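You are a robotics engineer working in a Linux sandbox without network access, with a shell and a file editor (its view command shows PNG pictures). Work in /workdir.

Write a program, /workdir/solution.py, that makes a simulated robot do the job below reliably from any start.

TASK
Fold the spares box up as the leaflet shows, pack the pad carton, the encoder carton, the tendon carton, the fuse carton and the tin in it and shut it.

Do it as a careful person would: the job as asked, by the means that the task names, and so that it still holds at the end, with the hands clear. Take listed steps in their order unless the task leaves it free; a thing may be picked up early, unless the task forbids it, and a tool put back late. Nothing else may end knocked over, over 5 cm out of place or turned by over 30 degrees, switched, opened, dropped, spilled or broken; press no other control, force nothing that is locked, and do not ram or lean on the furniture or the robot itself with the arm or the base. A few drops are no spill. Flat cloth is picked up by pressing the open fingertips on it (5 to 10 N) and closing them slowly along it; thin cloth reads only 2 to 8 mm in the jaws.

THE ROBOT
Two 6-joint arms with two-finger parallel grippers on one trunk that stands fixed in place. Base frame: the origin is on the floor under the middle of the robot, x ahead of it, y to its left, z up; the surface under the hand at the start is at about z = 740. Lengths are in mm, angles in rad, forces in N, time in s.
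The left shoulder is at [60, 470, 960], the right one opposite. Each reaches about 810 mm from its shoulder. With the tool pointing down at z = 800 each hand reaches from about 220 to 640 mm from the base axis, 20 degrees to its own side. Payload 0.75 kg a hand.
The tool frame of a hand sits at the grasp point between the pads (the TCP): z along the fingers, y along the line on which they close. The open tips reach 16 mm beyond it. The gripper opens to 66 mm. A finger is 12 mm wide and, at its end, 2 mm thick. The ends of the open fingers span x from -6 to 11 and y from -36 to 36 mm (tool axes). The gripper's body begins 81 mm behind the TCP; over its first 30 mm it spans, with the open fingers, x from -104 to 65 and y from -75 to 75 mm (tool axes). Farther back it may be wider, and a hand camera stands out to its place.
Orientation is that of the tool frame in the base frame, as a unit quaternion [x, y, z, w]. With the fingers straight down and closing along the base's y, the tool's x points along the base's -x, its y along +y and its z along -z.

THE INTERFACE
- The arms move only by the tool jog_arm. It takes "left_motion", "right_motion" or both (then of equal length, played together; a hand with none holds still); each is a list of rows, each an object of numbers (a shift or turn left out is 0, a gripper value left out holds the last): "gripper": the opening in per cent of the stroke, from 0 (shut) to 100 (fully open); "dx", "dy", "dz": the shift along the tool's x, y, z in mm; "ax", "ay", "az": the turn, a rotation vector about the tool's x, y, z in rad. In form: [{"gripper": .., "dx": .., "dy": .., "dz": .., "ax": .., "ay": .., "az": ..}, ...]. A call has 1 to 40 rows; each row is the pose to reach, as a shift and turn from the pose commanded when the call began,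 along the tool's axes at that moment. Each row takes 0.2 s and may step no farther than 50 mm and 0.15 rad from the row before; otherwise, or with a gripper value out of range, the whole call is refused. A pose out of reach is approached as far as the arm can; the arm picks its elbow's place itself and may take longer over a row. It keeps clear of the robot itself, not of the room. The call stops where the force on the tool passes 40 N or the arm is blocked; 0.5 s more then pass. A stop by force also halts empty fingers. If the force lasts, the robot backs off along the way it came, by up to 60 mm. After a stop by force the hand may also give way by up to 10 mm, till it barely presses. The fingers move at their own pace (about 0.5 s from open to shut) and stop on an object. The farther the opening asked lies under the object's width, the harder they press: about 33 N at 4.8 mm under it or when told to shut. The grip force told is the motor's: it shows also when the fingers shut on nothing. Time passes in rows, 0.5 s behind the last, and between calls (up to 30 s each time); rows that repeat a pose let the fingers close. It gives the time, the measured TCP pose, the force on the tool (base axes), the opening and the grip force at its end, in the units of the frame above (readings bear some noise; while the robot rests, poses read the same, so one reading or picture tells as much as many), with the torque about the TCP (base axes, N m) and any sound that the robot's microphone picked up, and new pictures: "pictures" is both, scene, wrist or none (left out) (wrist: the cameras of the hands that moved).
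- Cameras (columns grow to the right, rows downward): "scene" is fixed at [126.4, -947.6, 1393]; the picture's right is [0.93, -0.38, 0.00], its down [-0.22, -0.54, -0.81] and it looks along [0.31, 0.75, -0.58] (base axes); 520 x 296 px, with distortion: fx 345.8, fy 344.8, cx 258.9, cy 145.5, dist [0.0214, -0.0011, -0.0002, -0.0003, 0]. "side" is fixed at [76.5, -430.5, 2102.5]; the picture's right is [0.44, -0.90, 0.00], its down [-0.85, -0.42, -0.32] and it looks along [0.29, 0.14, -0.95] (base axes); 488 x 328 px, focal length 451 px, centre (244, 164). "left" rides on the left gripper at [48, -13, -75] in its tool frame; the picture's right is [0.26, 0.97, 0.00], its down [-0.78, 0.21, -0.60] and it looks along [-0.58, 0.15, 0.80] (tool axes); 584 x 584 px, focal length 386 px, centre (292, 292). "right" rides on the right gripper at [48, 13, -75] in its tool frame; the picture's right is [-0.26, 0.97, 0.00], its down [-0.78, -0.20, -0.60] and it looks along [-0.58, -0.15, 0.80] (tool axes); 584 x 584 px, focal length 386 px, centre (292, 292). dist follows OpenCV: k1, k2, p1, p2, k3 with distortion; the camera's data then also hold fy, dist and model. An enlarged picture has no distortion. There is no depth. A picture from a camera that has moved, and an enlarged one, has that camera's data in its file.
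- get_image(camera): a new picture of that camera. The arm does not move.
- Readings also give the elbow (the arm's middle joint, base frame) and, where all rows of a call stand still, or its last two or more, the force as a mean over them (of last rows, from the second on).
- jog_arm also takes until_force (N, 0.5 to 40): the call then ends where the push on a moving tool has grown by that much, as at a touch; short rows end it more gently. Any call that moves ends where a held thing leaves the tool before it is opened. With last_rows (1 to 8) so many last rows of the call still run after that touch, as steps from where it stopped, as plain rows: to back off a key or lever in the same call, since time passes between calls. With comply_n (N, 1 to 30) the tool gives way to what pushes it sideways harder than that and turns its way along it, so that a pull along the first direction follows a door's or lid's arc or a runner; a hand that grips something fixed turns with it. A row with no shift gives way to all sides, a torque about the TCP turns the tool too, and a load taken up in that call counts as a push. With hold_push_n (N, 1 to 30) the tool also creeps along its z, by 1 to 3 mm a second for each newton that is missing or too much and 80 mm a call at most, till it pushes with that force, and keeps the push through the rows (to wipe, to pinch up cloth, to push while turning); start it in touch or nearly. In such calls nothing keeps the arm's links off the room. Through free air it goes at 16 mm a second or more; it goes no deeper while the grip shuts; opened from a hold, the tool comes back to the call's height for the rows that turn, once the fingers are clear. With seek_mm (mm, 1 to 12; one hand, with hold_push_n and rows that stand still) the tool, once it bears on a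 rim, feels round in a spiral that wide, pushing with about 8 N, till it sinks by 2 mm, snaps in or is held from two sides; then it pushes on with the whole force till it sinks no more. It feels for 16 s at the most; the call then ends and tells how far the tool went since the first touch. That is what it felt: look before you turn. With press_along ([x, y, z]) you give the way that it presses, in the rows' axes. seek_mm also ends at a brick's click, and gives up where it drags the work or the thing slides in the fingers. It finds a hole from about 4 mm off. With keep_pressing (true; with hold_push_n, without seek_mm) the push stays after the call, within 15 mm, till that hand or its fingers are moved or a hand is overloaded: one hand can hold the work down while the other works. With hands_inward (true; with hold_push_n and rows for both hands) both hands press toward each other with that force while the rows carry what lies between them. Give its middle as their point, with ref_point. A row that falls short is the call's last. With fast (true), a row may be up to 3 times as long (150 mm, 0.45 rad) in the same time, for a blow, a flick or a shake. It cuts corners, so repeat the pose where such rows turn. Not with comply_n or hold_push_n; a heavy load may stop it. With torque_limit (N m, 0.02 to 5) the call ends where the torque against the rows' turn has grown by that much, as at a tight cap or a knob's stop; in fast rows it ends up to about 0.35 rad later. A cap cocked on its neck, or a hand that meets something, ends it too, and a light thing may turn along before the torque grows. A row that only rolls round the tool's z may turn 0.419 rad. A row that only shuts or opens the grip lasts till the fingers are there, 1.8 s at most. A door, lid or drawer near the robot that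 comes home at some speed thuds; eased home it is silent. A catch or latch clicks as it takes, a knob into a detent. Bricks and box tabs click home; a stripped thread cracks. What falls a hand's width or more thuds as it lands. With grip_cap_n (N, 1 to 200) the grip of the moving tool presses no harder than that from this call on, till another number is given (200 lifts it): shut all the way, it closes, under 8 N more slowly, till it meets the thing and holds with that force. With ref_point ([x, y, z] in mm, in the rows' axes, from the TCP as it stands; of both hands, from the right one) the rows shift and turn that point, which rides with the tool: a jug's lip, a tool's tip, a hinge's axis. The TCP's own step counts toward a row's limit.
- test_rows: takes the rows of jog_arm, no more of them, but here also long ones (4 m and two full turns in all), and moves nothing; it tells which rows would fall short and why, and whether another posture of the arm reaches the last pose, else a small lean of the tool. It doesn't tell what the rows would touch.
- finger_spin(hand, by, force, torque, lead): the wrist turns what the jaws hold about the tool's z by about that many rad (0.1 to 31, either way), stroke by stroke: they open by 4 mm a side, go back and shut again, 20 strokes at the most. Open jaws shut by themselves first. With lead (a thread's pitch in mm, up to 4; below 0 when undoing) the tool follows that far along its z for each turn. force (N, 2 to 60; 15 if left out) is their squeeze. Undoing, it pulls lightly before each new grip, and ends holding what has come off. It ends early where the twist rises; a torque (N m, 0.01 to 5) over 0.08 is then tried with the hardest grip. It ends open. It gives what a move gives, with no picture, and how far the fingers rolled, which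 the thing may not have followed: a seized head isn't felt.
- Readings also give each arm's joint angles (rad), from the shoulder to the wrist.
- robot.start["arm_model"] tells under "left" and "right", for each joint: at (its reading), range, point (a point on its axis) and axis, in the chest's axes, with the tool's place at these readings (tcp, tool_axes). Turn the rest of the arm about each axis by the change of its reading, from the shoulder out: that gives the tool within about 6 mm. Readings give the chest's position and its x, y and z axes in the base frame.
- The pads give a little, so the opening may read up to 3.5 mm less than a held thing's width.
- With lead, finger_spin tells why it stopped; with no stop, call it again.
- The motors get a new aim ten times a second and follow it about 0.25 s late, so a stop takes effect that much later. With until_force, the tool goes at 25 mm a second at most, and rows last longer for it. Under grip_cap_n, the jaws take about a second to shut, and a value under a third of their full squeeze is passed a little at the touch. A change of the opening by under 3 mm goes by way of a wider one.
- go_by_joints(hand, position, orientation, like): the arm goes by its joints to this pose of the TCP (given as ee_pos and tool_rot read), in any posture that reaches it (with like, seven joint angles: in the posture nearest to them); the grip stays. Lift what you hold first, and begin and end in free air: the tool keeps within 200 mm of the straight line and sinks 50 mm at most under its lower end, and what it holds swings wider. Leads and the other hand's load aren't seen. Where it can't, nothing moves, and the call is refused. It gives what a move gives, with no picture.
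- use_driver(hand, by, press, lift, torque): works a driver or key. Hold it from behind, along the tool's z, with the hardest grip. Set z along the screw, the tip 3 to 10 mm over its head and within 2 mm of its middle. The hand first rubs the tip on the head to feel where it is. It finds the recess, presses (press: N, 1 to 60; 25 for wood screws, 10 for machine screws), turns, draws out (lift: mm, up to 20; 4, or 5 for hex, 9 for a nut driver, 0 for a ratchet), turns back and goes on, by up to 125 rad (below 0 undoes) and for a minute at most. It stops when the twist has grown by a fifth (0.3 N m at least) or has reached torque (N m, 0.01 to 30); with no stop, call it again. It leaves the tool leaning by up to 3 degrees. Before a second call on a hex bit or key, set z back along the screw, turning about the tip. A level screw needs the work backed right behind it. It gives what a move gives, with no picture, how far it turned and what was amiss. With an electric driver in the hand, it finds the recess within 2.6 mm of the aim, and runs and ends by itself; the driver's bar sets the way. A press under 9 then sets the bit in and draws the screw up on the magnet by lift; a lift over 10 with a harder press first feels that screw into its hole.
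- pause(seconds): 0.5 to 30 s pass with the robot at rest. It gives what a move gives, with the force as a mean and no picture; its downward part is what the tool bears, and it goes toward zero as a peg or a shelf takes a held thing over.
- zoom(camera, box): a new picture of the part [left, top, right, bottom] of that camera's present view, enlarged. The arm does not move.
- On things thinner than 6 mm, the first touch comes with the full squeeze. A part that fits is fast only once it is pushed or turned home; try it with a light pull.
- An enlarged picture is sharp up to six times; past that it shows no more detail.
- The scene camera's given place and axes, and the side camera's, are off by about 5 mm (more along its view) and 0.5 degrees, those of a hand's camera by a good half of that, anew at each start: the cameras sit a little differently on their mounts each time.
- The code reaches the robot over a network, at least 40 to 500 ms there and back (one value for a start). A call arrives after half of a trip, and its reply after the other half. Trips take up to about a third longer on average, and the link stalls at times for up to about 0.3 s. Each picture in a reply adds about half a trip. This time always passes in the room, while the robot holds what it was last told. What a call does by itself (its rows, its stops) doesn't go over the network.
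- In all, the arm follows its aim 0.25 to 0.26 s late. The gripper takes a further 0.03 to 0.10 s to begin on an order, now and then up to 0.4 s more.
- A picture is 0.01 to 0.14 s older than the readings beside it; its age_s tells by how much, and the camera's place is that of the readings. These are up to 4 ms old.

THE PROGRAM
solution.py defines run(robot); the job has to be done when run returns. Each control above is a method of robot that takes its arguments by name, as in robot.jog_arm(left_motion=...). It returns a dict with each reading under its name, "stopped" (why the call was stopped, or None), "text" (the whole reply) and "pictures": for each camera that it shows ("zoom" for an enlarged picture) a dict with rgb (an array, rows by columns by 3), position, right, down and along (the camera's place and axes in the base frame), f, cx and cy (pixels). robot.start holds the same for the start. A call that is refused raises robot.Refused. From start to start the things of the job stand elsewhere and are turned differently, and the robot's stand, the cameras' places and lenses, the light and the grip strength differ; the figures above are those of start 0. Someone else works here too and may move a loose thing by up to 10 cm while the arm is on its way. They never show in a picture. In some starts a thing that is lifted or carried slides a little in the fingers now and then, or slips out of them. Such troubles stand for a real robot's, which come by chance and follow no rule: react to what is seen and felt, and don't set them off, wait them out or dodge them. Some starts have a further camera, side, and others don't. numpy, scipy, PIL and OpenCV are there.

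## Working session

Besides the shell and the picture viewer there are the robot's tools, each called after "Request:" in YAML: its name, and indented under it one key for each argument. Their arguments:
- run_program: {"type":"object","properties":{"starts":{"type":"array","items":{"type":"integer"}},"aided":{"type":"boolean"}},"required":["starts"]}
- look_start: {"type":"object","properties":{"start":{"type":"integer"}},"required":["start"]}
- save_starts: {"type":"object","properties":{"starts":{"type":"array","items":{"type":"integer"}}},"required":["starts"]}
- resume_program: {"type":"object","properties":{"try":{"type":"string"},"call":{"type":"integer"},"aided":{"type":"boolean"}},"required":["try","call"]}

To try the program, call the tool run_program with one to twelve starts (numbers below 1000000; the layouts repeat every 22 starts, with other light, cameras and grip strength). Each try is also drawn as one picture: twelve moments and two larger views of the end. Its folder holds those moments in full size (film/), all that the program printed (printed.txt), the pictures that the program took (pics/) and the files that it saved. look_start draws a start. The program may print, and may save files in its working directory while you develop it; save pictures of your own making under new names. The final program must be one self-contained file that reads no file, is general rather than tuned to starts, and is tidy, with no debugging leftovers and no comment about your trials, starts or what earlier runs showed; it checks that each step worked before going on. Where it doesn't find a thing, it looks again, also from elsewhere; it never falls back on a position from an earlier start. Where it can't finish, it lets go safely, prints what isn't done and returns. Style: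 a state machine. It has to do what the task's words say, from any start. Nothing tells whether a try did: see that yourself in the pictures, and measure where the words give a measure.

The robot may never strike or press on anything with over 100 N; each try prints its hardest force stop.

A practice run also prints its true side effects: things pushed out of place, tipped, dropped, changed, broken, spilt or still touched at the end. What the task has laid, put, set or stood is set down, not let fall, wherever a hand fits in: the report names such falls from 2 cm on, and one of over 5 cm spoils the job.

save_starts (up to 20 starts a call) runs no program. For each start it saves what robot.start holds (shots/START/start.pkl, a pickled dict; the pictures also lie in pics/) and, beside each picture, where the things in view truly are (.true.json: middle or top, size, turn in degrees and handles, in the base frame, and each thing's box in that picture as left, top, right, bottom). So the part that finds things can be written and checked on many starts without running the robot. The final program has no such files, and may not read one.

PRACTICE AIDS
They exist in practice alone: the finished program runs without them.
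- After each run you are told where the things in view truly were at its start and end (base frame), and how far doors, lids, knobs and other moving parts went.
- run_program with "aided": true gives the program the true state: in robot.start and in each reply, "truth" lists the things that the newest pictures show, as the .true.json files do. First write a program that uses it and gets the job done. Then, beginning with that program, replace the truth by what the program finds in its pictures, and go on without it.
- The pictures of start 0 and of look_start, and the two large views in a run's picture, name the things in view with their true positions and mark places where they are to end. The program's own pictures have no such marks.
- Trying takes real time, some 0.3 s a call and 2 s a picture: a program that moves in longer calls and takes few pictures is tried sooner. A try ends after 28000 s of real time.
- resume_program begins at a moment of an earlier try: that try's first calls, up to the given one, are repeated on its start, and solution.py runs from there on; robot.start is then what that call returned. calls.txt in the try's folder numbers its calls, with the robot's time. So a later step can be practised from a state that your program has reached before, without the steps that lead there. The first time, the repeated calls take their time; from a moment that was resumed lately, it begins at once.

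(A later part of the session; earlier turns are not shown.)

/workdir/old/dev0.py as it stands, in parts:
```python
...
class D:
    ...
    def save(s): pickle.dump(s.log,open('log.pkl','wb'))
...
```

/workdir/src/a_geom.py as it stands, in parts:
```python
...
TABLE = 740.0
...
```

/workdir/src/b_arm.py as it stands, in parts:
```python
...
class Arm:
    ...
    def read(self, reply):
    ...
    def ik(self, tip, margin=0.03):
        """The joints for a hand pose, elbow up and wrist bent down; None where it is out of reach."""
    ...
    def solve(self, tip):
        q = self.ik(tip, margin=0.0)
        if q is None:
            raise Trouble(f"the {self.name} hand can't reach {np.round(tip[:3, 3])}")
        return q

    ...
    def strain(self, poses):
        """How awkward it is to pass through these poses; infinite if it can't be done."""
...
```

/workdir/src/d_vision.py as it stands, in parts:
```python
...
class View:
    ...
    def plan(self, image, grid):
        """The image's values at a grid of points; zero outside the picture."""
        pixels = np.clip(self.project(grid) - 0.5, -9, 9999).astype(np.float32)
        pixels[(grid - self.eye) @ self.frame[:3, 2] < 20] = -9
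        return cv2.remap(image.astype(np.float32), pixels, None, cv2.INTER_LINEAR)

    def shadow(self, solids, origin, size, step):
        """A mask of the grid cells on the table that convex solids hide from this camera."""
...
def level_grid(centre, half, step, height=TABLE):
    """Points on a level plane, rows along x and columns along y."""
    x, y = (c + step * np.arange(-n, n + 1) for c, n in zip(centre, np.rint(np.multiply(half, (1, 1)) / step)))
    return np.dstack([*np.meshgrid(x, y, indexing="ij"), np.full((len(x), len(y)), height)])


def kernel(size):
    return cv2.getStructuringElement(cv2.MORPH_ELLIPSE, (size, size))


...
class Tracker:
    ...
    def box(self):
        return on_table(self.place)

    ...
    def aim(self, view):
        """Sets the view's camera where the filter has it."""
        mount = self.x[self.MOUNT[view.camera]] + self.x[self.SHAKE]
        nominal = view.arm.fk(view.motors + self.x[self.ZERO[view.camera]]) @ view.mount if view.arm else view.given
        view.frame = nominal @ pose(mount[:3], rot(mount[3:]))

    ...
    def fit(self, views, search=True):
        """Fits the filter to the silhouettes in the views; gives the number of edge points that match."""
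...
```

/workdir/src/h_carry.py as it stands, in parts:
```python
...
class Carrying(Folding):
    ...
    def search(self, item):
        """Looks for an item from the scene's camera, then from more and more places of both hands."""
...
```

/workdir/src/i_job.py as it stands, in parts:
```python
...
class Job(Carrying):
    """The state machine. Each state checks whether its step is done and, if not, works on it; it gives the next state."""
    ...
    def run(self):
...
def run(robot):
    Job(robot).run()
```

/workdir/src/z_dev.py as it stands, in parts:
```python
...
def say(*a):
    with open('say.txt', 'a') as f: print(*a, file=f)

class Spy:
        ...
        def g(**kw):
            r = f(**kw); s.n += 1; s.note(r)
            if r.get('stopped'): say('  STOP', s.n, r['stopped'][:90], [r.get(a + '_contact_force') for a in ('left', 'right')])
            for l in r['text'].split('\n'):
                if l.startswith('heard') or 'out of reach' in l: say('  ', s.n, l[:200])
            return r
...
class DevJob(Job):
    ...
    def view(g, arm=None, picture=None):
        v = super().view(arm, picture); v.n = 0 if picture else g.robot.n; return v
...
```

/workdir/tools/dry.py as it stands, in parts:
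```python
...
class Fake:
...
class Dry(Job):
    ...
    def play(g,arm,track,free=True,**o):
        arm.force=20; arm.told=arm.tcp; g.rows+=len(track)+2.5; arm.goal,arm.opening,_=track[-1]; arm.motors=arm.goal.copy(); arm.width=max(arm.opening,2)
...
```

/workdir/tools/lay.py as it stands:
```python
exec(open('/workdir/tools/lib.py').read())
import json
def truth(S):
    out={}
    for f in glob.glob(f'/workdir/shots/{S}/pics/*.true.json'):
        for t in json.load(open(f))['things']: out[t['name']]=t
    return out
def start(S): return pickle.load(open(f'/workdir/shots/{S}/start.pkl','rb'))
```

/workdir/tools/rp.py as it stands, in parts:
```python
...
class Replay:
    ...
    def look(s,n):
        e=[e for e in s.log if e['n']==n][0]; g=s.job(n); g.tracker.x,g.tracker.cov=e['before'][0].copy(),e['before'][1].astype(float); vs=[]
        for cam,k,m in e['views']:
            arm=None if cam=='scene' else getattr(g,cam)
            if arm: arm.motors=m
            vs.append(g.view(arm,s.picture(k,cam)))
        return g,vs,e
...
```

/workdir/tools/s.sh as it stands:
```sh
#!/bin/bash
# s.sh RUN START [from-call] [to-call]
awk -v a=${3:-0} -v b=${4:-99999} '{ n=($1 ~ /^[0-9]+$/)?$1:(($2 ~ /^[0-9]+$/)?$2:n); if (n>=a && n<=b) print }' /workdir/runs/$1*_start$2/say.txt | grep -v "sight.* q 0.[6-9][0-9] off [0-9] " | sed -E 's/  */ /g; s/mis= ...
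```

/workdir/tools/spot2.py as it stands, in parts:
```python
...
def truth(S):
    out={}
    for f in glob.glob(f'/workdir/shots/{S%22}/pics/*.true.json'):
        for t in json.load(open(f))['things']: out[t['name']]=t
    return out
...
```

```bash
cd /workdir; cat > tools/sum.sh <<'E'
#!/bin/bash
# sum.sh RUN : one block per start
for d in /workdir/runs/$1_start*; do echo "== ${d##*_start}: $(tail -1 $d/printed.txt | cut -c1-80) | $(grep '^END' $d/say.txt | cut -d' ' -f2-4)"; 
grep -E "^[0-9]+ t=" $d/say.txt | awk '{print $4}' | sort | uniq -c | awk '{printf "%s:%s ",$2,$1}' | sed -E 's/(calibrate|raise_back|lift_lid|press_lid|tuck_flap|lift_front|roll_front|withdraw|survey):1 //g; s/fold_ear:4 //'; echo
grep -E "TROUBLE|Error|STOP.*force" $d/say.txt | cut -c1-110; done
E
chmod +x tools/sum.sh; tools/sum.sh 085
```

```text
== 72: The box is folded, packed and shut. | 777 None t=1420
hold:4 overfold:4 roll_front:2 slide:4 stand:6 survey:3 tip_up:12 transfer:9 withdraw:3 
  STOP 493 stopped in row 9 (right hand): the force on the tool passed its limit at 40 N (the reading [[0.6, 0
  TROUBLE 493 overfold stopped in row 9 (right hand): the force on the tool passed its limit at 40 N (the read
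  TROUBLE 575 stand the right hand has not got the card
== 74: The box is folded, packed and shut. | 781 None t=1434
hold:3 overfold:4 press_lid:2 search:1 slide:6 stand:5 survey:5 tip_up:11 transfer:11 withdraw:4 
  TROUBLE 76 transfer the tendon carton is not where it was
  TROUBLE 475 stand the right hand has not got the card
  STOP 509 stopped in row 9 (right hand): the force on the tool passed its limit at 40 N (the reading [[2.0, -
  TROUBLE 509 overfold stopped in row 9 (right hand): the force on the tool passed its limit at 40 N (the read
== 75: The box is folded, packed and shut. | 852 None t=1767
hold:6 overfold:4 roll_front:4 slide:3 stand:6 tip_up:11 transfer:7 
== 76: Trouble with the lid's wings and flap: the box does not look as it should. | 500 fold_lid_flaps t=1010
hold:3 overfold:2 search:1 slide:3 stand:2 survey:7 tip_up:12 transfer:7 withdraw:7 
  TROUBLE 66 transfer the tendon carton is not where it was
  TROUBLE 146 slide the right hand has not got the card
  TROUBLE 423 tip_up the box does not look as it should
  TROUBLE 436 tip_up the box does not look as it should
  TROUBLE 463 tip_up the box does not look as it should
  TROUBLE 476 tip_up the box does not look as it should
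  TROUBLE 489 tip_up the box does not look as it should
== 77: Trouble with the lid's wings and flap: no hand can reach the work. | 422 fold_lid_flaps t=814
hold:3 overfold:2 slide:1 stand:2 survey:7 tip_up:13 transfer:3 withdraw:7 
  TROUBLE 361 tip_up no hand can reach the work
  TROUBLE 372 tip_up no hand can reach the work
  TROUBLE 382 tip_up no hand can reach the work
  TROUBLE 392 tip_up no hand can reach the work
  TROUBLE 402 tip_up no hand can reach the work
  TROUBLE 408 tip_up no hand can reach the work
  TROUBLE 415 tip_up no hand can reach the work
== 78: Trouble with the lid's wings and flap: no hand can reach the work. | 479 fold_lid_flaps t=976
hold:4 overfold:2 roll_front:2 slide:2 stand:2 survey:7 tip_up:13 transfer:3 withdraw:7 
  TROUBLE 421 tip_up no hand can reach the work
  TROUBLE 428 tip_up no hand can reach the work
  TROUBLE 439 tip_up no hand can reach the work
  TROUBLE 448 tip_up no hand can reach the work
  TROUBLE 459 tip_up no hand can reach the work
  TROUBLE 469 tip_up no hand can reach the work
== 79: The box is folded, packed and shut. | 768 None t=1309
hold:4 overfold:4 roll_front:2 slide:5 stand:4 survey:2 tip_up:12 transfer:9 withdraw:2 
  TROUBLE 481 stand the right hand has not got the card
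== 81: The box is folded, packed and shut. | 756 None t=1605
hold:4 overfold:4 roll_front:2 slide:2 stand:4 survey:2 tip_up:11 transfer:9 withdraw:2 
  STOP 514 stopped in row 8 (right hand): the force on the tool passed its limit at 40 N (the reading [[0.4, -
  TROUBLE 514 overfold stopped in row 8 (right hand): the force on the tool passed its limit at 40 N (the read
== 82: The box is folded, packed and shut. | 756 None t=1711
hold:4 overfold:4 roll_front:2 slide:4 stand:5 survey:4 tip_up:15 transfer:6 withdraw:4 
  TROUBLE 81 stand the right hand has not got the card
  TROUBLE 99 slide the right hand has not got the card
  TROUBLE 174 stand the right hand has not got the card
== 84: Trouble with the lid's wings and flap: the box does not look as it should. | 467 fold_lid_flaps t=1000
hold:3 overfold:2 slide:1 stand:2 survey:7 tip_up:13 transfer:5 withdraw:7 
  TROUBLE 378 tip_up the box does not look as it should
  TROUBLE 391 tip_up the box does not look as it should
  TROUBLE 404 tip_up the box does not look as it should
  TROUBLE 417 tip_up the box does not look as it should
  TROUBLE 430 tip_up the box does not look as it should
  TROUBLE 443 tip_up the box does not look as it should
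  TROUBLE 456 tip_up the box does not look as it should
== 85: The box is folded, packed and shut. | 798 None t=1465
hold:5 overfold:4 roll_front:3 search:1 slide:2 stand:4 survey:2 tip_up:14 transfer:8 withdraw:2 
  TROUBLE 39 transfer the pad carton is not where it was
== 86: The box is folded, packed and shut. | 738 None t=1333
hold:3 overfold:4 slide:2 stand:5 survey:2 tip_up:15 transfer:10 withdraw:2 
  STOP 481 stopped in row 10 (right hand): the force on the tool passed its limit at 40 N (the readin [[-0.3, 
  TROUBLE 481 overfold stopped in row 10 (right hand): the force on the tool passed its limit at 40 N (the rea
```

```bash
cd /workdir
W=170 tools/s.sh 085 76 415 437 | head -12; W=170 tools/s.sh 085 84 370 392 | head; W=170 tools/s.sh 085 77 345 373 | head; python3 tools/rp.py 085 76 423 && cp out/a.png out/b.png; python3 tools/rp.py 085 84 378; python3 -c "
from PIL import Image
a=Image.open('/workdir/out/a.png');b=Image.open('/workdir/out/b.png');c=Image.new('RGB',(960,480));c.paste(b,(0,0));c.paste(a,(480,0));c.save('/workdir/out/a.png')"; sed -n '/def mismatch/,/^    def /p' src/d_vision.py
```

```text
420 t=830 lid_flaps tip_up [('wing', -1)]
 stance r w- -215 0 44
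 423 look r mis=[1638] box [367.5 -33.1 0.] err [-3.5 1.9 0.] front=90 rim=78 inner=102 s+=89 s-=89
 TROUBLE 423 tip_up the box does not look as it should
423 t=837 lid_flaps withdraw
424 t=840 lid_flaps survey
 430 look srl mis=[639, 0, 0] box [367.9 -33.6 -0.2] err [-3.1 1.4 -0.2] front=90 rim=78 inner=102(100) s+=89 s-=89
 432 look r box [368. -33.6 -0.2] err [-3. 1.4 -0.2] front=90 rim=78 inner=102 s+=89 s-=89
 433 look r box [368. -33.6 -0.3] err [-3. 1.4 -0.3] front=90 rim=78 inner=102 s+=89 s-=89
 434 look r box [368. -33.6 -0.3] err [-3. 1.4 -0.3] front=90 rim=78 inner=102 s+=89 s-=89
434 t=864 lid_flaps tip_up [('wing', -1)]
 stance r w- -215 0 44
 375 look l box [375.9 -47.6 1.7] err [-0.1 -0.6 -0.3] front=90 rim=78 inner=102(100) s+=89 s-=89
375 t=793 lid_flaps tip_up [('wing', -1)]
 stance r w- -215 0 44
 378 look r mis=[1971] box [375.1 -48.2 1.8] err [-0.9 -1.2 -0.2] front=89 rim=78 inner=102 s+=89 s-=89
 TROUBLE 378 tip_up the box does not look as it should
378 t=802 lid_flaps withdraw
379 t=807 lid_flaps survey
 385 look srl mis=[2268, 0, 0] box [376.4 -47. 1.4] err [0.4 -0. -0.6] front=90 rim=78 inner=102(100) s+=89 e+-=91(86) s-=89
 387 look r box [376.5 -47.1 1.4] err [0.5 -0.1 -0.6] front=90 rim=78 inner=102 s+=89 e+-=91(86) s-=89
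 388 look r box [376.5 -47.2 1.4] err [0.5 -0.2 -0.6] front=90 rim=78 inner=102 s+=89 e+-=91(86) s-=89
 356 heard: click, click
 361 look l box [374.8 -52. -5.5] err [-3.2 -6. -0.5] front=90 rim=78 inner=102 s+=89 s-=89
361 t=687 lid_flaps tip_up [('wing', -1)]
 TROUBLE 361 tip_up no hand can reach the work
361 t=687 lid_flaps withdraw
362 t=691 lid_flaps survey
 368 look srl mis=[0, 0, 0] box [375.2 -51.6 -5.4] err [-2.8 -5.6 -0.4] front=89 rim=78 inner=102 s+=89 s-=89
 370 look r box [375.3 -51.7 -5.4] err [-2.7 -5.7 -0.4] front=89 rim=78 inner=102 s+=89 s-=89
 371 look r box [375.4 -51.8 -5.4] err [-2.6 -5.8 -0.4] front=89 rim=78 inner=102 s+=89 s-=89
 372 look r box [375.5 -51.9 -5.5] err [-2.5 -5.9 -0.5] front=89 rim=78 inner=102 s+=89 s-=89
423 False [1638] err [-3.5  1.9  0. ] e+-=87~1.0(85)
378 False [1971] err [-0.9 -1.2 -0.2] 
    def mismatch(self, view):
        """The area (mm²) in which the view shows table under the model, or card close round it, shade aside."""
        grid, solids = level_grid(self.x[:2], 420, 3), self.solids()
        roofs = [solid * (1, 1, 0) + Z * TABLE for solid in solids if solid[:, 2].max() > TABLE + 20]
        mask, shade = (view.shadow(each, grid[0, 0], grid.shape[:2], 3) for each in (solids, roofs))
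        slack = kernel(3 if view.arm else 5)
        near = cv2.dilate(mask, slack) | cv2.dilate(shade, kernel(17))
        around = (cv2.dilate(mask, kernel(31)) > near) & (grid[..., 0] < 590)
        wrong = around * (view.plan(view.card, grid) > 0.75) | cv2.erode(mask, slack) * (view.plan(view.bare, grid) > 0.5)
        return 9 * int(cv2.morphologyEx(wrong, cv2.MORPH_OPEN, np.ones((2, 2), np.uint8)).sum())
```

View /workdir/out/a.png

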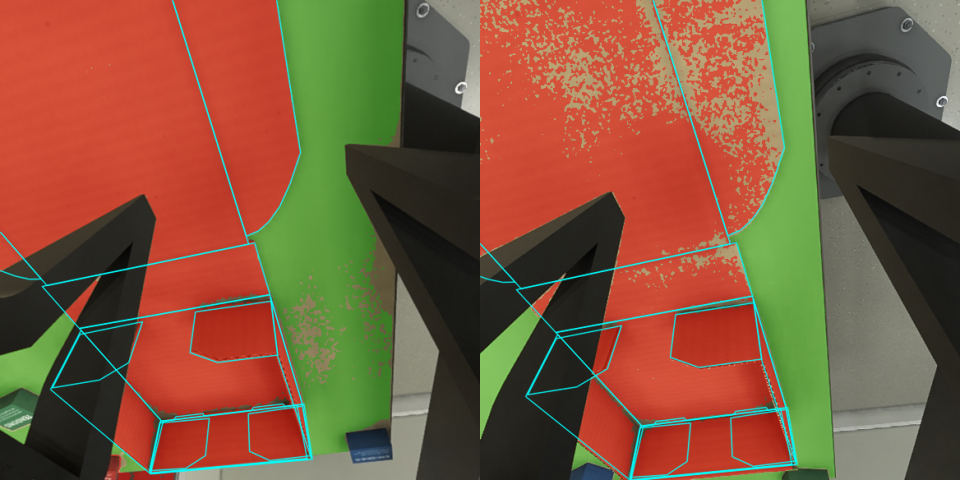

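```bash
cd /workdir && cat > /tmp/mm.py <<'E'
import sys; sys.argv=['x']
exec(open('/workdir/tools/rp.py').read().split("if __name__")[0])
for S,n in ((76,423),(84,378),(84,385),(76,430)):
    R=Replay('085',S); g,vs,e=R.look(n); g.fit(vs,e['search']); view=vs[0]; self=g.tracker; self.aim(view)
    grid, solids = level_grid(self.x[:2], 420, 3), self.solids()
    roofs = [solid * (1, 1, 0) + Z * TABLE for solid in solids if solid[:, 2].max() > TABLE + 20]
    mask, shade = (view.shadow(each, grid[0, 0], grid.shape[:2], 3) for each in (solids, roofs))
    slack = kernel(3 if view.arm else 5)
    near = cv2.dilate(mask, slack) | cv2.dilate(shade, kernel(17))
    around = (cv2.dilate(mask, kernel(31)) > near) & (grid[..., 0] < 590)
    for name,w in (('around',around * (view.plan(view.card, grid) > 0.75)),('inside',cv2.erode(mask, slack) * (view.plan(view.bare, grid) > 0.5))):
        w=cv2.morphologyEx(w.astype(np.uint8), cv2.MORPH_OPEN, np.ones((2, 2), np.uint8))>0
        if w.any():
            print(S,n,view.camera,name,9*w.sum(),'front',g.table.front,'xy',np.percentile(grid[w][:,:2],(5,50,95),axis=0).T.ravel(),*[f'{k} '+' '.join(f'{x:.3f}' for x in np.percentile(view.plan(getattr(view,k),grid)[w],(5,50,95))) for k in ('red','yellow','light')])
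    ins=cv2.erode(mask,kernel(5))>0; L=view.plan(view.light,grid); r=view.plan(view.red,grid); ok=ins&(L>-.6)&(r!=0); print('   card red',np.percentile(r[ok],(5,25,50,75,95)).round(3).tolist())
E
python3 /tmp/mm.py
```

```text
76 423 right around 1638 front 195.0 xy [511.5 547.5 580.5 203.9 221.9 236.9] red 0.031 0.122 0.144 yellow -0.076 -0.058 -0.005 light -0.862 -0.790 -0.209
   card red [0.074, 0.083, 0.096, 0.139, 0.149]
84 378 right around 1971 front 245.0 xy [314.8 390.1 477.4 209.8 215.8 218.8] red 0.039 0.091 0.120 yellow 0.044 0.090 0.125 light -0.344 -0.247 -0.095
   card red [0.06, 0.07, 0.087, 0.136, 0.145]
84 385 scene inside 2268 front 245.0 xy [ 315.1  409.4  463.4 -327.4 -281.   -44. ] red -0.010 0.023 0.044 yellow -0.092 -0.037 0.009 light -0.992 -0.407 -0.150
   card red [0.029, 0.054, 0.061, 0.084, 0.132]
76 430 scene inside 639 front 195.0 xy [ 385.9  412.9  429.4 -200.1 -177.6  -12.6] red 0.019 0.032 0.039 yellow -0.059 -0.032 -0.006 light -0.917 -0.343 -0.008
   card red [0.049, 0.058, 0.065, 0.082, 0.128]
```

```bash
cd /workdir && cat tools/dry.py
```

```text
# kinematic dry run: dry.py [-v] layouts...
exec(open('/workdir/tools/lay.py').read())
import traceback
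V='-v' in sys.argv
class Fake:
    class Refused(Exception): pass
    def __init__(s,S): s.start=start(S)
class Dry(Job):
    rows=0; worst=0
    def note(g,*a):
        if V: print('  ',*a)
    def call(g,*a,**k): return {}
    def anchor(g,arm): arm.told=arm.tcp
    def play(g,arm,track,free=True,**o):
        arm.force=20; arm.told=arm.tcp; g.rows+=len(track)+2.5; arm.goal,arm.opening,_=track[-1]; arm.motors=arm.goal.copy(); arm.width=max(arm.opening,2)
    def check_card(g,arm): pass
    def check_load(g,grasp): grasp.arm.width=grasp.width
    def look(g,arm):
        g.rows+=12; k=g.tracker; k.reset(k.BOX,k.x[k.BOX],WANTED[k.BOX]/2)
        if g.op=='roll_front' and g.angle('rim')>20: k.lock(TRAY)
    def sight(g,arm,item): g.rows+=12; return 0
    def survey(g): pass
    def check_contents(g): return True
    def easiest(g,plans):
        plans=list(plans); c=super().easiest(plans); p=[p for p in plans if p[0] is c][0]; st=p[1].strain(p[2]); room=min(gap(h,BODY,g.obstacles(p[1],planning=True)) for h in p[2])
        s=c[0] if isinstance(c,tuple) else c
        t=f"{g.op} {p[1].name[0]} {(s.crease,s.station,round(s.roll)) if isinstance(s,Stance) else ''} {c[1] if isinstance(c,tuple) else ''} strain {st:.1f} room {room:.0f}"
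        g.note(t)
        if st>4.5 or room<7 or (g.op=='tip_up' and c[1]<38): g.odd.append(t)
        return c
    def transfer(g,gr,pl,into):
        item=gr.item; c=gr.arm.strain([gr.at(item.place,0)])+gr.arm.strain([gr.at(pl,0)]); t=f"{item.name[:3]} {gr.arm.name[0]} lean {gr.cost*15:.0f} {np.round(item.place[:2])}->{np.round(pl[:2])} cost {c:.0f}"; g.note(t); g.moves+=1
        if c>12: g.odd.append(t)
        super().transfer(gr,pl,into)
    def get_ready(g):
        st=g.robot.start; T=g.T; t=T['spares box']; k=g.tracker; k.reset(k.PLACE,(*t['centre'][:2],wrap(np.radians(t['yaw']+180))),(1,1,.005)); k.reset(k.RIG,0,np.r_[[1e-4]*12,[.1,.1,.1,1e-4,1e-4,1e-4]*2,[6,6,6,.008,.008,.008]])
        v=g.view(picture=st['pictures']['scene']); k.fit([v],False); g.table.note(v,k.box)
        for a in (g.left,g.right):
            try: g.table.note(g.view(a,st['pictures'][a.name]),k.box)
            except Trouble: pass
        k.fix_rig()
        for it in g.items: g.lay(it,vec(*T[it.name]['centre'][:2],np.radians(T[it.name]['yaw'])))
        for a in (g.right,g.left): g.rest(a,margin=60)
        return 'fold_sides'
def _op(name):
    def f(g,*a,**k): g.op=name; return getattr(Job,name)(g,*a,**k)
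    return f
for n in 'hold tip_up stand overfold slide fold_ear lift_front roll_front raise_back lift_lid tuck_flap press_lid'.split(): setattr(Dry,n,_op(n))
for S in [int(a) for a in sys.argv[1:] if a!='-v'] or range(22):
    g=Dry(Fake(S)); g.T=truth(S); g.odd=[]; g.moves=0; g.op=''; t0=time.time(); print('==',S,end=' ')
    try: g.run()
    except Exception: print(traceback.format_exc()[-700:])
    print(f'   t={g.rows/5:.0f} cpu={time.time()-t0:.0f} moves={g.moves}',' ; '.join(g.odd))
```

```bash
cd /workdir && cat > tools/feas.py <<'E'
# feasibility of each move round the stations: feas.py part(0/1)
import sys; _p=int(sys.argv[1]); sys.argv=sys.argv[:1]
exec(open('/workdir/tools/dry.py').read().split("for S in [int")[0])
jobs=[]
class Rec(Dry):
    def fly(g,arm,there,opening=None,margin=0): g.play(arm,[(arm.solve(there),arm.opening if opening is None else opening,0)])
    def inspect(g,arm): g.look(arm)
    def easiest(g,plans):
        plans=list(plans); c=Job.easiest(g,plans); p=[p for p in plans if p[0] is c][0]; g.worst=max(g.worst,p[1].strain(p[2])+p[3]); return c
def rec(name):
    def f(g,*a):
        g.op=name
        if getattr(g,'recording',0): jobs.append((name,a,copy.deepcopy((g,a))))
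        return getattr(Job,name)(g,*a)
    return f
for n in 'hold tip_up stand overfold fold_ear lift_front roll_front raise_back lift_lid tuck_flap press_lid'.split(): setattr(Rec,n,rec(n))
g=Rec(Fake(6)); g.T=truth(6); g.odd=[]; g.moves=0; g.op=''; g.recording=1; g.robot.start_=None
g.run(); seen=set()
for k,(name,a,st) in enumerate(jobs):
    key=(name,str([x.name if hasattr(x,'name') else x for x in a]))
    if key in seen: continue
    seen.add(key)
    if k%2!=_p: continue
    out=[]
    for x in (345,355,365,375,385,395,405):
        s=''
        for yaw in (-9,-5,0,5,9):
            w=0
            for y in (-64,-26):
                h,b=copy.deepcopy(st); h.recording=0; h.items=[]; h.worst=0; h.tracker.x[:3]=x,y,np.radians(yaw)
                for arm in (h.left,h.right):
                    if arm.busy and name not in ('tuck_flap','press_lid'): arm.busy=False
                    elif arm.busy:
                        q=arm.ik(h.tracker.box@np.linalg.inv(st[0].tracker.box)@arm.aimed)
                        if q is not None: arm.goal=q; arm.motors=q.copy()
                try: getattr(h,name)(*b); w=max(w,h.worst)
                except Trouble as e: w=99
            s+='X' if w==99 else str(min(9,int(w/2)))
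        out.append(s)
    print(f'{name:10s} {key[1]:32s}',*out,flush=True)
E
export OMP_NUM_THREADS=1 OPENBLAS_NUM_THREADS=1; time (python3 tools/feas.py 0 > out/f0.txt 2>&1 & python3 tools/feas.py 1 > out/f1.txt 2>&1; wait); echo "x=345..405, each: yaw -9 -5 0 5 9"; cat out/f0.txt out/f1.txt | sort
```

```text
x=345..405, each: yaw -9 -5 0 5 9
The box is folded, packed and shut.
The box is folded, packed and shut.
fold_ear   ['left', ('ear', -1, 1)]         0011X 00111 00011 00011 00011 00011 00011
fold_ear   ['left', ('ear', 1, 1)]          X2211 XX221 XXX22 XXX22 XXXX2 XXXXX XXXXX
fold_ear   ['right', ('ear', -1, -1)]       X1000 11000 11000 10000 10000 10000 10000
fold_ear   ['right', ('ear', 1, -1)]        00000 00000 00000 00000 00000 00001 00011
hold       ['left', 122, 20, 7]             00000 00000 00000 00000 00000 00000 00000
hold       ['right', -122, 20, 7]           00000 00000 00000 00000 00000 00000 00000
hold       ['right', -38, 16, 8]            00000 00000 00000 00000 00000 00000 00000
lift_front []                               00000 00000 00000 00000 10000 11000 11110
lift_lid   []                               94100 73000 62000 41000 31000 20000 10000
overfold   [('side', -1), 148]              00000 00000 00001 00111 11111 11111 11122
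overfold   [('side', 1), 148]               00000 00000 00011 01111 11111 11112 11222
overfold   [('wing', -1), 162]              00000 00000 00000 00000 00000 00000 00000
overfold   [('wing', 1), 162]               211XX 111XX 110XX 000XX 000XX 000XX 000XX
press_lid  []                               00000 00000 00000 00000 11000 11100 11110
raise_back []                               84100 73000 52000 41000 31000 21100 11110
roll_front []                               33211 53211 64321 X5432 XX533 XX653 XXX64
stand      ['flap', 105]                    52000 31000 21000 20000 10000 00000 00000
stand      [('side', -1), 135]              XXXXX XXXXX 44X23 12223 22233 22333 33333
stand      [('side', 1), 135]               11222 11223 22234 22344 23445 33459 345XX
stand      [('wing', -1), 120]              XXX22 XXX21 XX211 XX110 X1100 X1000 10000
stand      [('wing', 1), 120]               11111 10011 00011 00011 00011 00011 00011
tip_up     [['flap']]                       53000 42000 31000 20000 10000 00000 00000
tip_up     [['inner'], [<__main__.Arm object at 0x7f39fa948590>]] 33333 44433 44444 54444 55554 6555X 666X5
tip_up     [[('side', -1), ('side', 1)]]    11223 12234 22232 01111 11112 11122 12222
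tip_up     [[('side', -1)]]                 XXXXX XXXXX 46X32 01111 11112 11122 12222
tip_up     [[('side', 1)]]                  11122 11223 12233 22334 22345 23458 3459X
tip_up     [[('wing', -1)]]                 XXX52 XXX22 XX221 XX211 X2110 X1100 11000
tip_up     [[('wing', 1)]]                  32325 22225 12235 11125 11125 11125 00125
tuck_flap  []                               00000 00000 00000 00000 00000 00000 00000
real	1m26.176s
user	2m36.323s
sys	0m0.891s
```

```bash
cd /workdir && for s in 72 75 78 79 81 82 85; do echo "== $s"; W=125 tools/s.sh 085 $s | awk '/lift_front/{p=1} /click/{print; p=0} p' | grep -vE "held thing|stance|hold right|slide" | awk '/_front/{n=0; print $1,$4; next} /look/{l=$0; if(n++<2) print; next} {print}' | sed -E 's/err \[[^]]*\] //; s/ e[+-].*//' ; done | cut -c1-125 | head -90
```

```text
== 72
321 lift_front
 323 look l box [359.2 -37.6 0.7] rim=0(18) inner=21(5) s+=81
 336 look l box [360. -37.8 0.7] front=43(41) inner=34(8) s+=81(79)
336 roll_front
 338 look l mis=[234] box [355.5 -33.9 1.1] front=43 rim=0(27) inner=35(8) s+=80
 406 look l box [366.3 -33.3 2.2] front=51 rim=38~3(56) inner=77~4(54) s+=82
413 roll_front
 415 look l mis=[135] box [364.1 -30.5 1.9] front=52 rim=37(56) inner=79(54) s+=82
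 440 heard: click, click
== 75
264 lift_front
 266 look l box [359.9 -39.3 0.1] rim=0(6) inner=26(20) s+=82 s-=84
 277 look l box [360. -38.7 -0.1] front=43 inner=34(26) s+=82 s-=83(80)
277 roll_front
 279 look l box [359.3 -39. 0.] front=43 rim=0(8) inner=34(26) s+=82 s-=83(80)
 348 look l box [362.9 -38.7 0.9] front=51 rim=42(40) inner=68(72) s+=83 s-=84
353 roll_front
 355 look l box [363.2 -39.4 0.8] front=52 rim=42(40) inner=68(72) s+=83 s-=84
 414 look l box [366.6 -46. 1.6] front=52 rim=37(21) inner=60~3(72) s+=83 s-=84
423 roll_front
 425 look l mis=[90] box [368. -51. 1.4] front=50(52) rim=42(21) inner=53(72) s+=84(82) s-=84
 491 look l box [368.3 -52.1 2.4] front=50(52) rim=34~3 inner=71~4 s+=84 s-=84
497 roll_front
 499 look l box [368.6 -53.8 2.1] front=50(52) rim=34 inner=73 s+=83 s-=84
 535 heard: click, click
== 78
296 lift_front
 298 look l box [369.3 -47.3 -5.7] rim=0(21) inner=22(0) s+=80 s-=83
 310 look l box [368.1 -47. -5.4] front=45(42) inner=29(1) s+=79 s-=82
310 roll_front
 312 look l box [367.8 -45.6 -4.7] front=45(42) rim=0(30) inner=30(1) s+=78 s-=82
 373 look l mis=[4203] box [369.7 -44.8 -3.6] front=52~6(90) rim=36~4(70) inner=73~6(107) s+=80(88) s-=82(
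373 t=750 front withdraw
374 t=753 front survey
388 roll_front
 390 look l box [376.5 -47.8 -4.9] front=89 rim=38(70) inner=55(106) s+=88
 414 heard: click, click
== 79
312 lift_front
 314 look l box [353.8 -44.1 0.1] rim=0(24) inner=26(-0) s+=82 s-=83
 326 look l box [354.3 -43.9 0.3] front=43(41) inner=30(1) s+=81 s-=82
326 roll_front
 328 look l box [350. -40.8 0.6] front=44(41) rim=0(30) inner=31(1) s+=79 s-=82
 399 look l box [353.8 -37.9 1.] front=51 rim=37(52) inner=72(57) s+=81 s-=82
403 roll_front
 405 look l mis=[36] box [352.5 -37. 1.2] front=52 rim=37(52) inner=72(57) s+=82 s-=82
 440 heard: click, click
== 81
294 lift_front
 296 look l box [355.6 -45.3 -0.2] rim=0(11) inner=24(15) s+=80(83) s-=84
 307 look l box [355.6 -44.7 0.2] front=44 rim=0(14) inner=32(19) s+=80 s-=84
307 roll_front
 309 look l box [352.7 -42.1 0.1] front=45 rim=0(14) inner=33(19) s+=79 s-=84
 392 look l box [358.6 -43.3 1.] front=50(52) rim=37~3(40) inner=75~3(72) s+=82 s-=84
398 roll_front
 400 look l box [358.9 -41.7 0.7] front=52 rim=41 inner=72 s+=83 s-=84
 460 heard: click, click
== 82
300 lift_front
 302 look l box [351.4 -48.3 -1.7] rim=0(12) inner=18(6) s+=81(76)(81) s-=83
 314 look l box [352.4 -49.7 -1.8] front=47(43) inner=29(11) s+=78(76) s-=84
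314 roll_front
 316 look l box [349.7 -46.4 -1.1] front=47(43) rim=0(23) inner=30(11) s+=76 s-=84
 386 look l box [353.2 -47.9 -1.3] front=51 rim=40(56) inner=65(43) s+=80 s-=84
391 roll_front
 393 look l box [354.1 -48.4 -1.2] front=51 rim=38(56) inner=62(43) s+=81 s-=84
 417 heard: click, click
== 85
290 lift_front
 292 look l box [359.7 -42.8 -0.3] rim=-0(6) inner=20(18) s+=77(78) s-=83
 304 look l box [358.5 -44.8 -0.8] front=43 inner=31(22) s+=76 s-=82
304 roll_front
 306 look l box [359. -44.5 -0.8] front=43 rim=-0(9) inner=31(22) s+=76 s-=82
 370 look l box [358.2 -46.3 -0.2] front=51 rim=37~3(39) inner=70~3 s+=80 s-=83
374 roll_front
 376 look l box [360. -46.8 0.1] front=52 rim=37(39) inner=71 s+=81 s-=83
 449 look l box [369.8 -48.8 1.1] front=51 rim=31(40) inner=76(71) s+=82 s-=83
453 roll_front
 455 look l box [371.6 -49. 1.2] front=52 rim=31(40) inner=76(71) s+=81 s-=83
 488 heard: click, click
```

```bash
cd /workdir && for p in "72 485 494" "74 501 510" "86 473 482"; do set -- $p; W=150 tools/s.sh 085 $1 $2 $3 | sed -E 's/front=.*inner=[0-9()]* //; s/stopped in row ([0-9]+).*\[\[/row \1 [[/' | grep -v TROUB; grep "STOP $(($3-1))" runs/085_start$1/say.txt | sed 's/.*\[\[/[[/'; done; for p in "82 70 100" "82 165 175" "72 565 576" "74 466 476" "79 472 482" "76 138 147"; do set -- $p; echo "== $1"; W=150 tools/s.sh 085 $1 $2 $3 | sed -E 's/front=.*inner=[0-9()]* //' | grep -B4 -A0 TROUB | grep -v "^--"; done
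```

```text
 487 look r box [375.5 -30.3 2.6] err [1.5 -0.3 -0.4] s+=89 s-=89 w-=66
487 t=915 lid_flaps overfold ('wing', -1) 162
 stance r w- -235 0 
 489 look r box [375.7 -31.2 2.8] err [1.7 -1.2 -0.2] s+=89 s-=89 w-=65
 STOP 493 row 9 [[0.6, 0.4, 0], [-7.8, -4.8, 3.4]]
493 t=931 lid_flaps withdraw
[[0.6, 0.4, 0.0], [-7.8, -4.8, 3.4]]
 502 look r box [393.6 -34.4 4.] err [-1.4 -2.4 0.] s+=89 s-=89 w-=66
 503 look r box [393.5 -34.5 4.] err [-1.5 -2.5 0.] s+=89 s-=89 w-=66
 504 look r box [393.4 -34.5 4.] err [-1.6 -2.5 0.] s+=89 s-=89 w-=66
504 t=936 lid_flaps overfold ('wing', -1) 162
 stance r w- -235 0 
 506 look r box [394.1 -35.1 3.8] err [-0.9 -3.1 -0.2] s+=89 s-=89 w-=66
 STOP 509 row 9 [[2, -0.2, 2.1], [-7.4, -4.5, 2.8]]
509 t=953 lid_flaps withdraw
[[2.0, -0.2, 2.1], [-7.4, -4.5, 2.8]]
 476 look r box [378.6 -30.3 -2.3] err [-2.4 -1.3 0.7] s+=89 s-=89 w-=67
476 t=902 lid_flaps overfold ('wing', -1) 162
 stance r w- -235 0 
 478 look r mis=[369] box [378.5 -30.3 -2.4] err [-2.5 -1.3 0.6] s+=89 s-=89 w-=67
 STOP 481 row 10 [[-0.3, 1, 0.3], [-7.1, -5, 2.8]]
481 t=918 lid_flaps withdraw
[[-0.3, 1.0, 0.3], [-7.1, -5.0, 2.8]]
== 82
 74 look r box [401.6 -62.2 -28.1] err [-0.4 -2.2 -0.1] s-=40
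74 t=184 sides stand ('side', -1) 135
 stance r s- -18 0 135
 76 look r box [403.5 -60.2 -28.1] err [1.5 -0.2 -0.1] s-=41
 TROUBLE 81 stand the right hand has not got the card
 90 look srl mis=[711, 0, 0] box [417.9 -69.4 -28.6] err [-0.1 -2.4 0.5] s-=41
90 t=220 sides slide [360. -42. 0.]
 stance r s- 0 0 1
 93 look r box [419.1 -67.4 -28.7] err [1.1 -0.4 0.3] s-=42
 TROUBLE 99 slide the right hand has not got the card
== 82
 168 look r box [369.9 -47.4 -1.5] err [0.9 -2.4 -0.5] s+=41 s-=81
168 t=409 sides stand ('side', 1) 135
 stance r s+ -18 3 135
 170 look r box [369.7 -44.6 -1.6] err [0.7 0.4 -0.6] s+=41 s-=81
 TROUBLE 174 stand the right hand has not got the card
== 72
 567 look r box [374.1 -33.4 3.] err [1.1 -1.4 0.] flap=32 s+=89 w+=93 s-=89 e--=91(85) w-=92
567 t=1079 lid_flaps stand flap 105
 stance r flap 0 3 105
 569 look r box [375.9 -33.5 2.9] err [2.9 -1.5 -0.1] flap=31 s+=89 w+=93 s-=89 e--=91(85) w-=92
 TROUBLE 575 stand the right hand has not got the card
== 74
 469 look r box [384.8 -40.7 0.4] err [-0.2 -1.7 -0.6] s+=89 s-=89 w-=32
469 t=870 lid_flaps stand ('wing', -1) 120
 stance r w- -225 0 120
 471 look r box [383.8 -41.8 0.6] err [-1.2 -2.8 -0.4] s+=89 s-=89 w-=32
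 TROUBLE 475 stand the right hand has not got the card
== 79
 472 look r box [374.6 -40.4 -0.2] err [1.6 4.6 0.8] s+=89 s-=89 w-=30
472 t=832 lid_flaps stand ('wing', -1) 120
 stance r w- -215 0 120
 474 look r box [374.3 -40.2 -0.2] err [1.3 4.8 0.8] s+=89 s-=89 w-=31
 TROUBLE 481 stand the right hand has not got the card
== 76
139 t=276 sides slide [360. -42. 0.]
 stance r s- 0 0 1
 141 look r box [397.5 -188. -3.7] err [-3.5 1. 0.3] s-=41
 TROUBLE 146 slide the right hand has not got the card
```

```bash
cd /workdir && cat > tools/stat.py <<'E'
import re,glob,sys,collections
C=collections.defaultdict(list); T=collections.defaultdict(list)
def ang(l,c):
    m=re.search(' '+re.escape(c)+r'=(-?\d+)',l); return int(m[1]) if m else 0
for run in sys.argv[1:]:
  for f in glob.glob(f'/workdir/runs/{run}_start*/say.txt'):
    ops=re.split(r'\n(?=\d+ t=)',open(f).read())
    for o in ops:
        h=o.split('\n')[0].split(); m=re.search(r'stance (\w) (\S+) ',o); L=[l for l in o.split('\n') if ' look ' in l]
        if len(h)<4 or not m or not L: continue
        c=m[2]
        if h[3] in('stand','slide') and ang(L[0],c)<70: C[c[0]].append((ang(L[0],c),'not got' in o))
        if h[3]=='tip_up' and len(L)>1 and 'TROUB' not in o: T[c[0]].append((ang(L[0],c),ang(L[-1],c)))
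for c,v in C.items(): print('clamp',c,*[f"{a}{'!'*b}" for a,b in sorted(v)])
for c,v in T.items():
    print('tip',c,'first',*sorted(b for a,b in v if a<4)); print('   again',*[f'{a}>{b}' for a,b in sorted(v) if a>=4])
E
python3 tools/stat.py 082 085
```

```text
clamp s 31 31 31 32 32 37 39 40 41 41 41 41 41 41 41 41! 41! 41! 42 42 42 42! 43 43 43 43 43 43 43 43 43 43 43 43! 43! 44 44 44 44 44 45 45 45 46 46 46 46 46 47 47 47 47 47 48 48 48 49 49 49 49 50 50 50 50 51 52 53 53 54 54
clamp w 31 31! 32 32! 34 35 35 35 36 36 36 37 37 37 38 38 38 40 54 55 57 57
clamp f 30 30 31 31 31 31 31 31! 32 37 42
tip s first 0 0 0 0 8 10 11 11 15 18 18 20 21 21 22 22 22 22 23 23 23 23 24 24 24 24 24 25 25 25 25 25 25 25 25 25 25 25 25 25 26 26 27 30
   again 8>29 10>31 11>19 11>32 15>31 18>31 18>38 19>24 21>40 21>41 22>40 22>40 22>41 22>41 22>41 23>42 23>44 24>30 24>41 24>41 24>41 24>43 24>43 24>43 24>43 24>43 24>49 25>43 25>43 25>43 25>44 25>44 25>44 25>46 25>46 25>50 26>39 26>43 26>43 26>43 26>44 27>44 29>32 29>51
tip i first 0 3 9 10 10 11 11 11 12 12 12 13 13 13 13 13 14 14 14 15 15 16
   again 9>15 10>21 11>18 11>19 11>21 11>25 12>15 12>18 12>19 12>19 12>22 13>19 14>16 14>18 14>22 14>24 14>26 15>22 15>27 16>20 16>26 17>25 20>29
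tip w first 0 0 0 0 0 0 0 0 0 0 3 5 5 5 7 7 7 7 7 8 8 8 9 9 11 27 27 27 28 28 28 29 29 29 29 30 30 30 30 30 31
   again 5>32 5>33 5>35 5>53 7>35 7>35 7>37 7>37 8>35 8>36 8>36 9>37 9>38 12>39 27>57 27>57 28>55 28>57 28>57 28>58 29>58 29>59 29>60 30>57 30>58 30>58 30>58
tip f first 12 24 27 27 28 29 30 30 31 31 31 32 32 32 32
   again 12>42 23>57 27>56 27>58 28>58 29>57
```

```bash
cd /workdir; wc -l src/*.py; cat build.py; cat b; cat ex/all.py; cat tools/sum.sh tools/s.sh
```

```text
    97 src/a_geom.py
   320 src/b_arm.py
    98 src/c_box.py
   353 src/d_vision.py
   111 src/e_table.py
   211 src/f_rig.py
   558 src/g_moves.py
   213 src/h_carry.py
   278 src/i_job.py
   116 src/z_dev.py
  2355 total
#!/usr/bin/env python3
"""build.py [experiment.py [snapshot.pkl]] -> solution.py"""
import sys,glob,base64,zlib
s=''.join(open(f).read().rstrip('\n')+'\n\n\n' for f in sorted(glob.glob('/workdir/src/[a-y]_*.py')))
if len(sys.argv)>1:
    s+=open('/workdir/src/z_dev.py').read()+open(sys.argv[1]).read()
    s+='\nSNAP = '+(repr(base64.b64encode(zlib.compress(open(sys.argv[2],'rb').read()))) if len(sys.argv)>2 else 'None')+'\n'
open('/workdir/solution.py','w').write(s.rstrip('\n')+'\n'); compile(s,'s','exec'); print(len(s.splitlines()),'lines')
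#!/bin/bash
# ./b ex/p.py [run call]
cd /workdir
if [ -n "$2" ]; then ./build.py $1 $(ls runs/$2*/snap_$(printf %03d $3)_*.pkl | head -1); else ./build.py $1; fi
STOP_AT = lambda g: sum(g.tries[s] for s in Job.STEPS) > 6 or g.robot.t > 2000
#!/bin/bash
# sum.sh RUN : one block per start
for d in /workdir/runs/$1_start*; do echo "== ${d##*_start}: $(tail -1 $d/printed.txt | cut -c1-80) | $(grep '^END' $d/say.txt | cut -d' ' -f2-4)"; 
grep -E "^[0-9]+ t=" $d/say.txt | awk '{print $4}' | sort | uniq -c | awk '{printf "%s:%s ",$2,$1}' | sed -E 's/(calibrate|raise_back|lift_lid|press_lid|tuck_flap|lift_front|roll_front|withdraw|survey):1 //g; s/fold_ear:4 //'; echo
grep -E "TROUBLE|Error|STOP.*force" $d/say.txt | cut -c1-110; done
#!/bin/bash
# s.sh RUN START [from-call] [to-call]
awk -v a=${3:-0} -v b=${4:-99999} '{ n=($1 ~ /^[0-9]+$/)?$1:(($2 ~ /^[0-9]+$/)?$2:n); if (n>=a && n<=b) print }' /workdir/runs/$1*_start$2/say.txt | grep -v "sight.* q 0.[6-9][0-9] off [0-9] " | sed -E 's/  */ /g; s/mis=\[0\] //; s/fold_//; s/\[ /[/g; s/ \]/]/g; s/ e[+-][+-]=(8[4-9]|90)(~[0-9])?(\((8[4-9]|90)\))?//g; s/, 74[12].0\] 0$/]/; s/\.0\b//g' | cut -c1-${W:-190}
```

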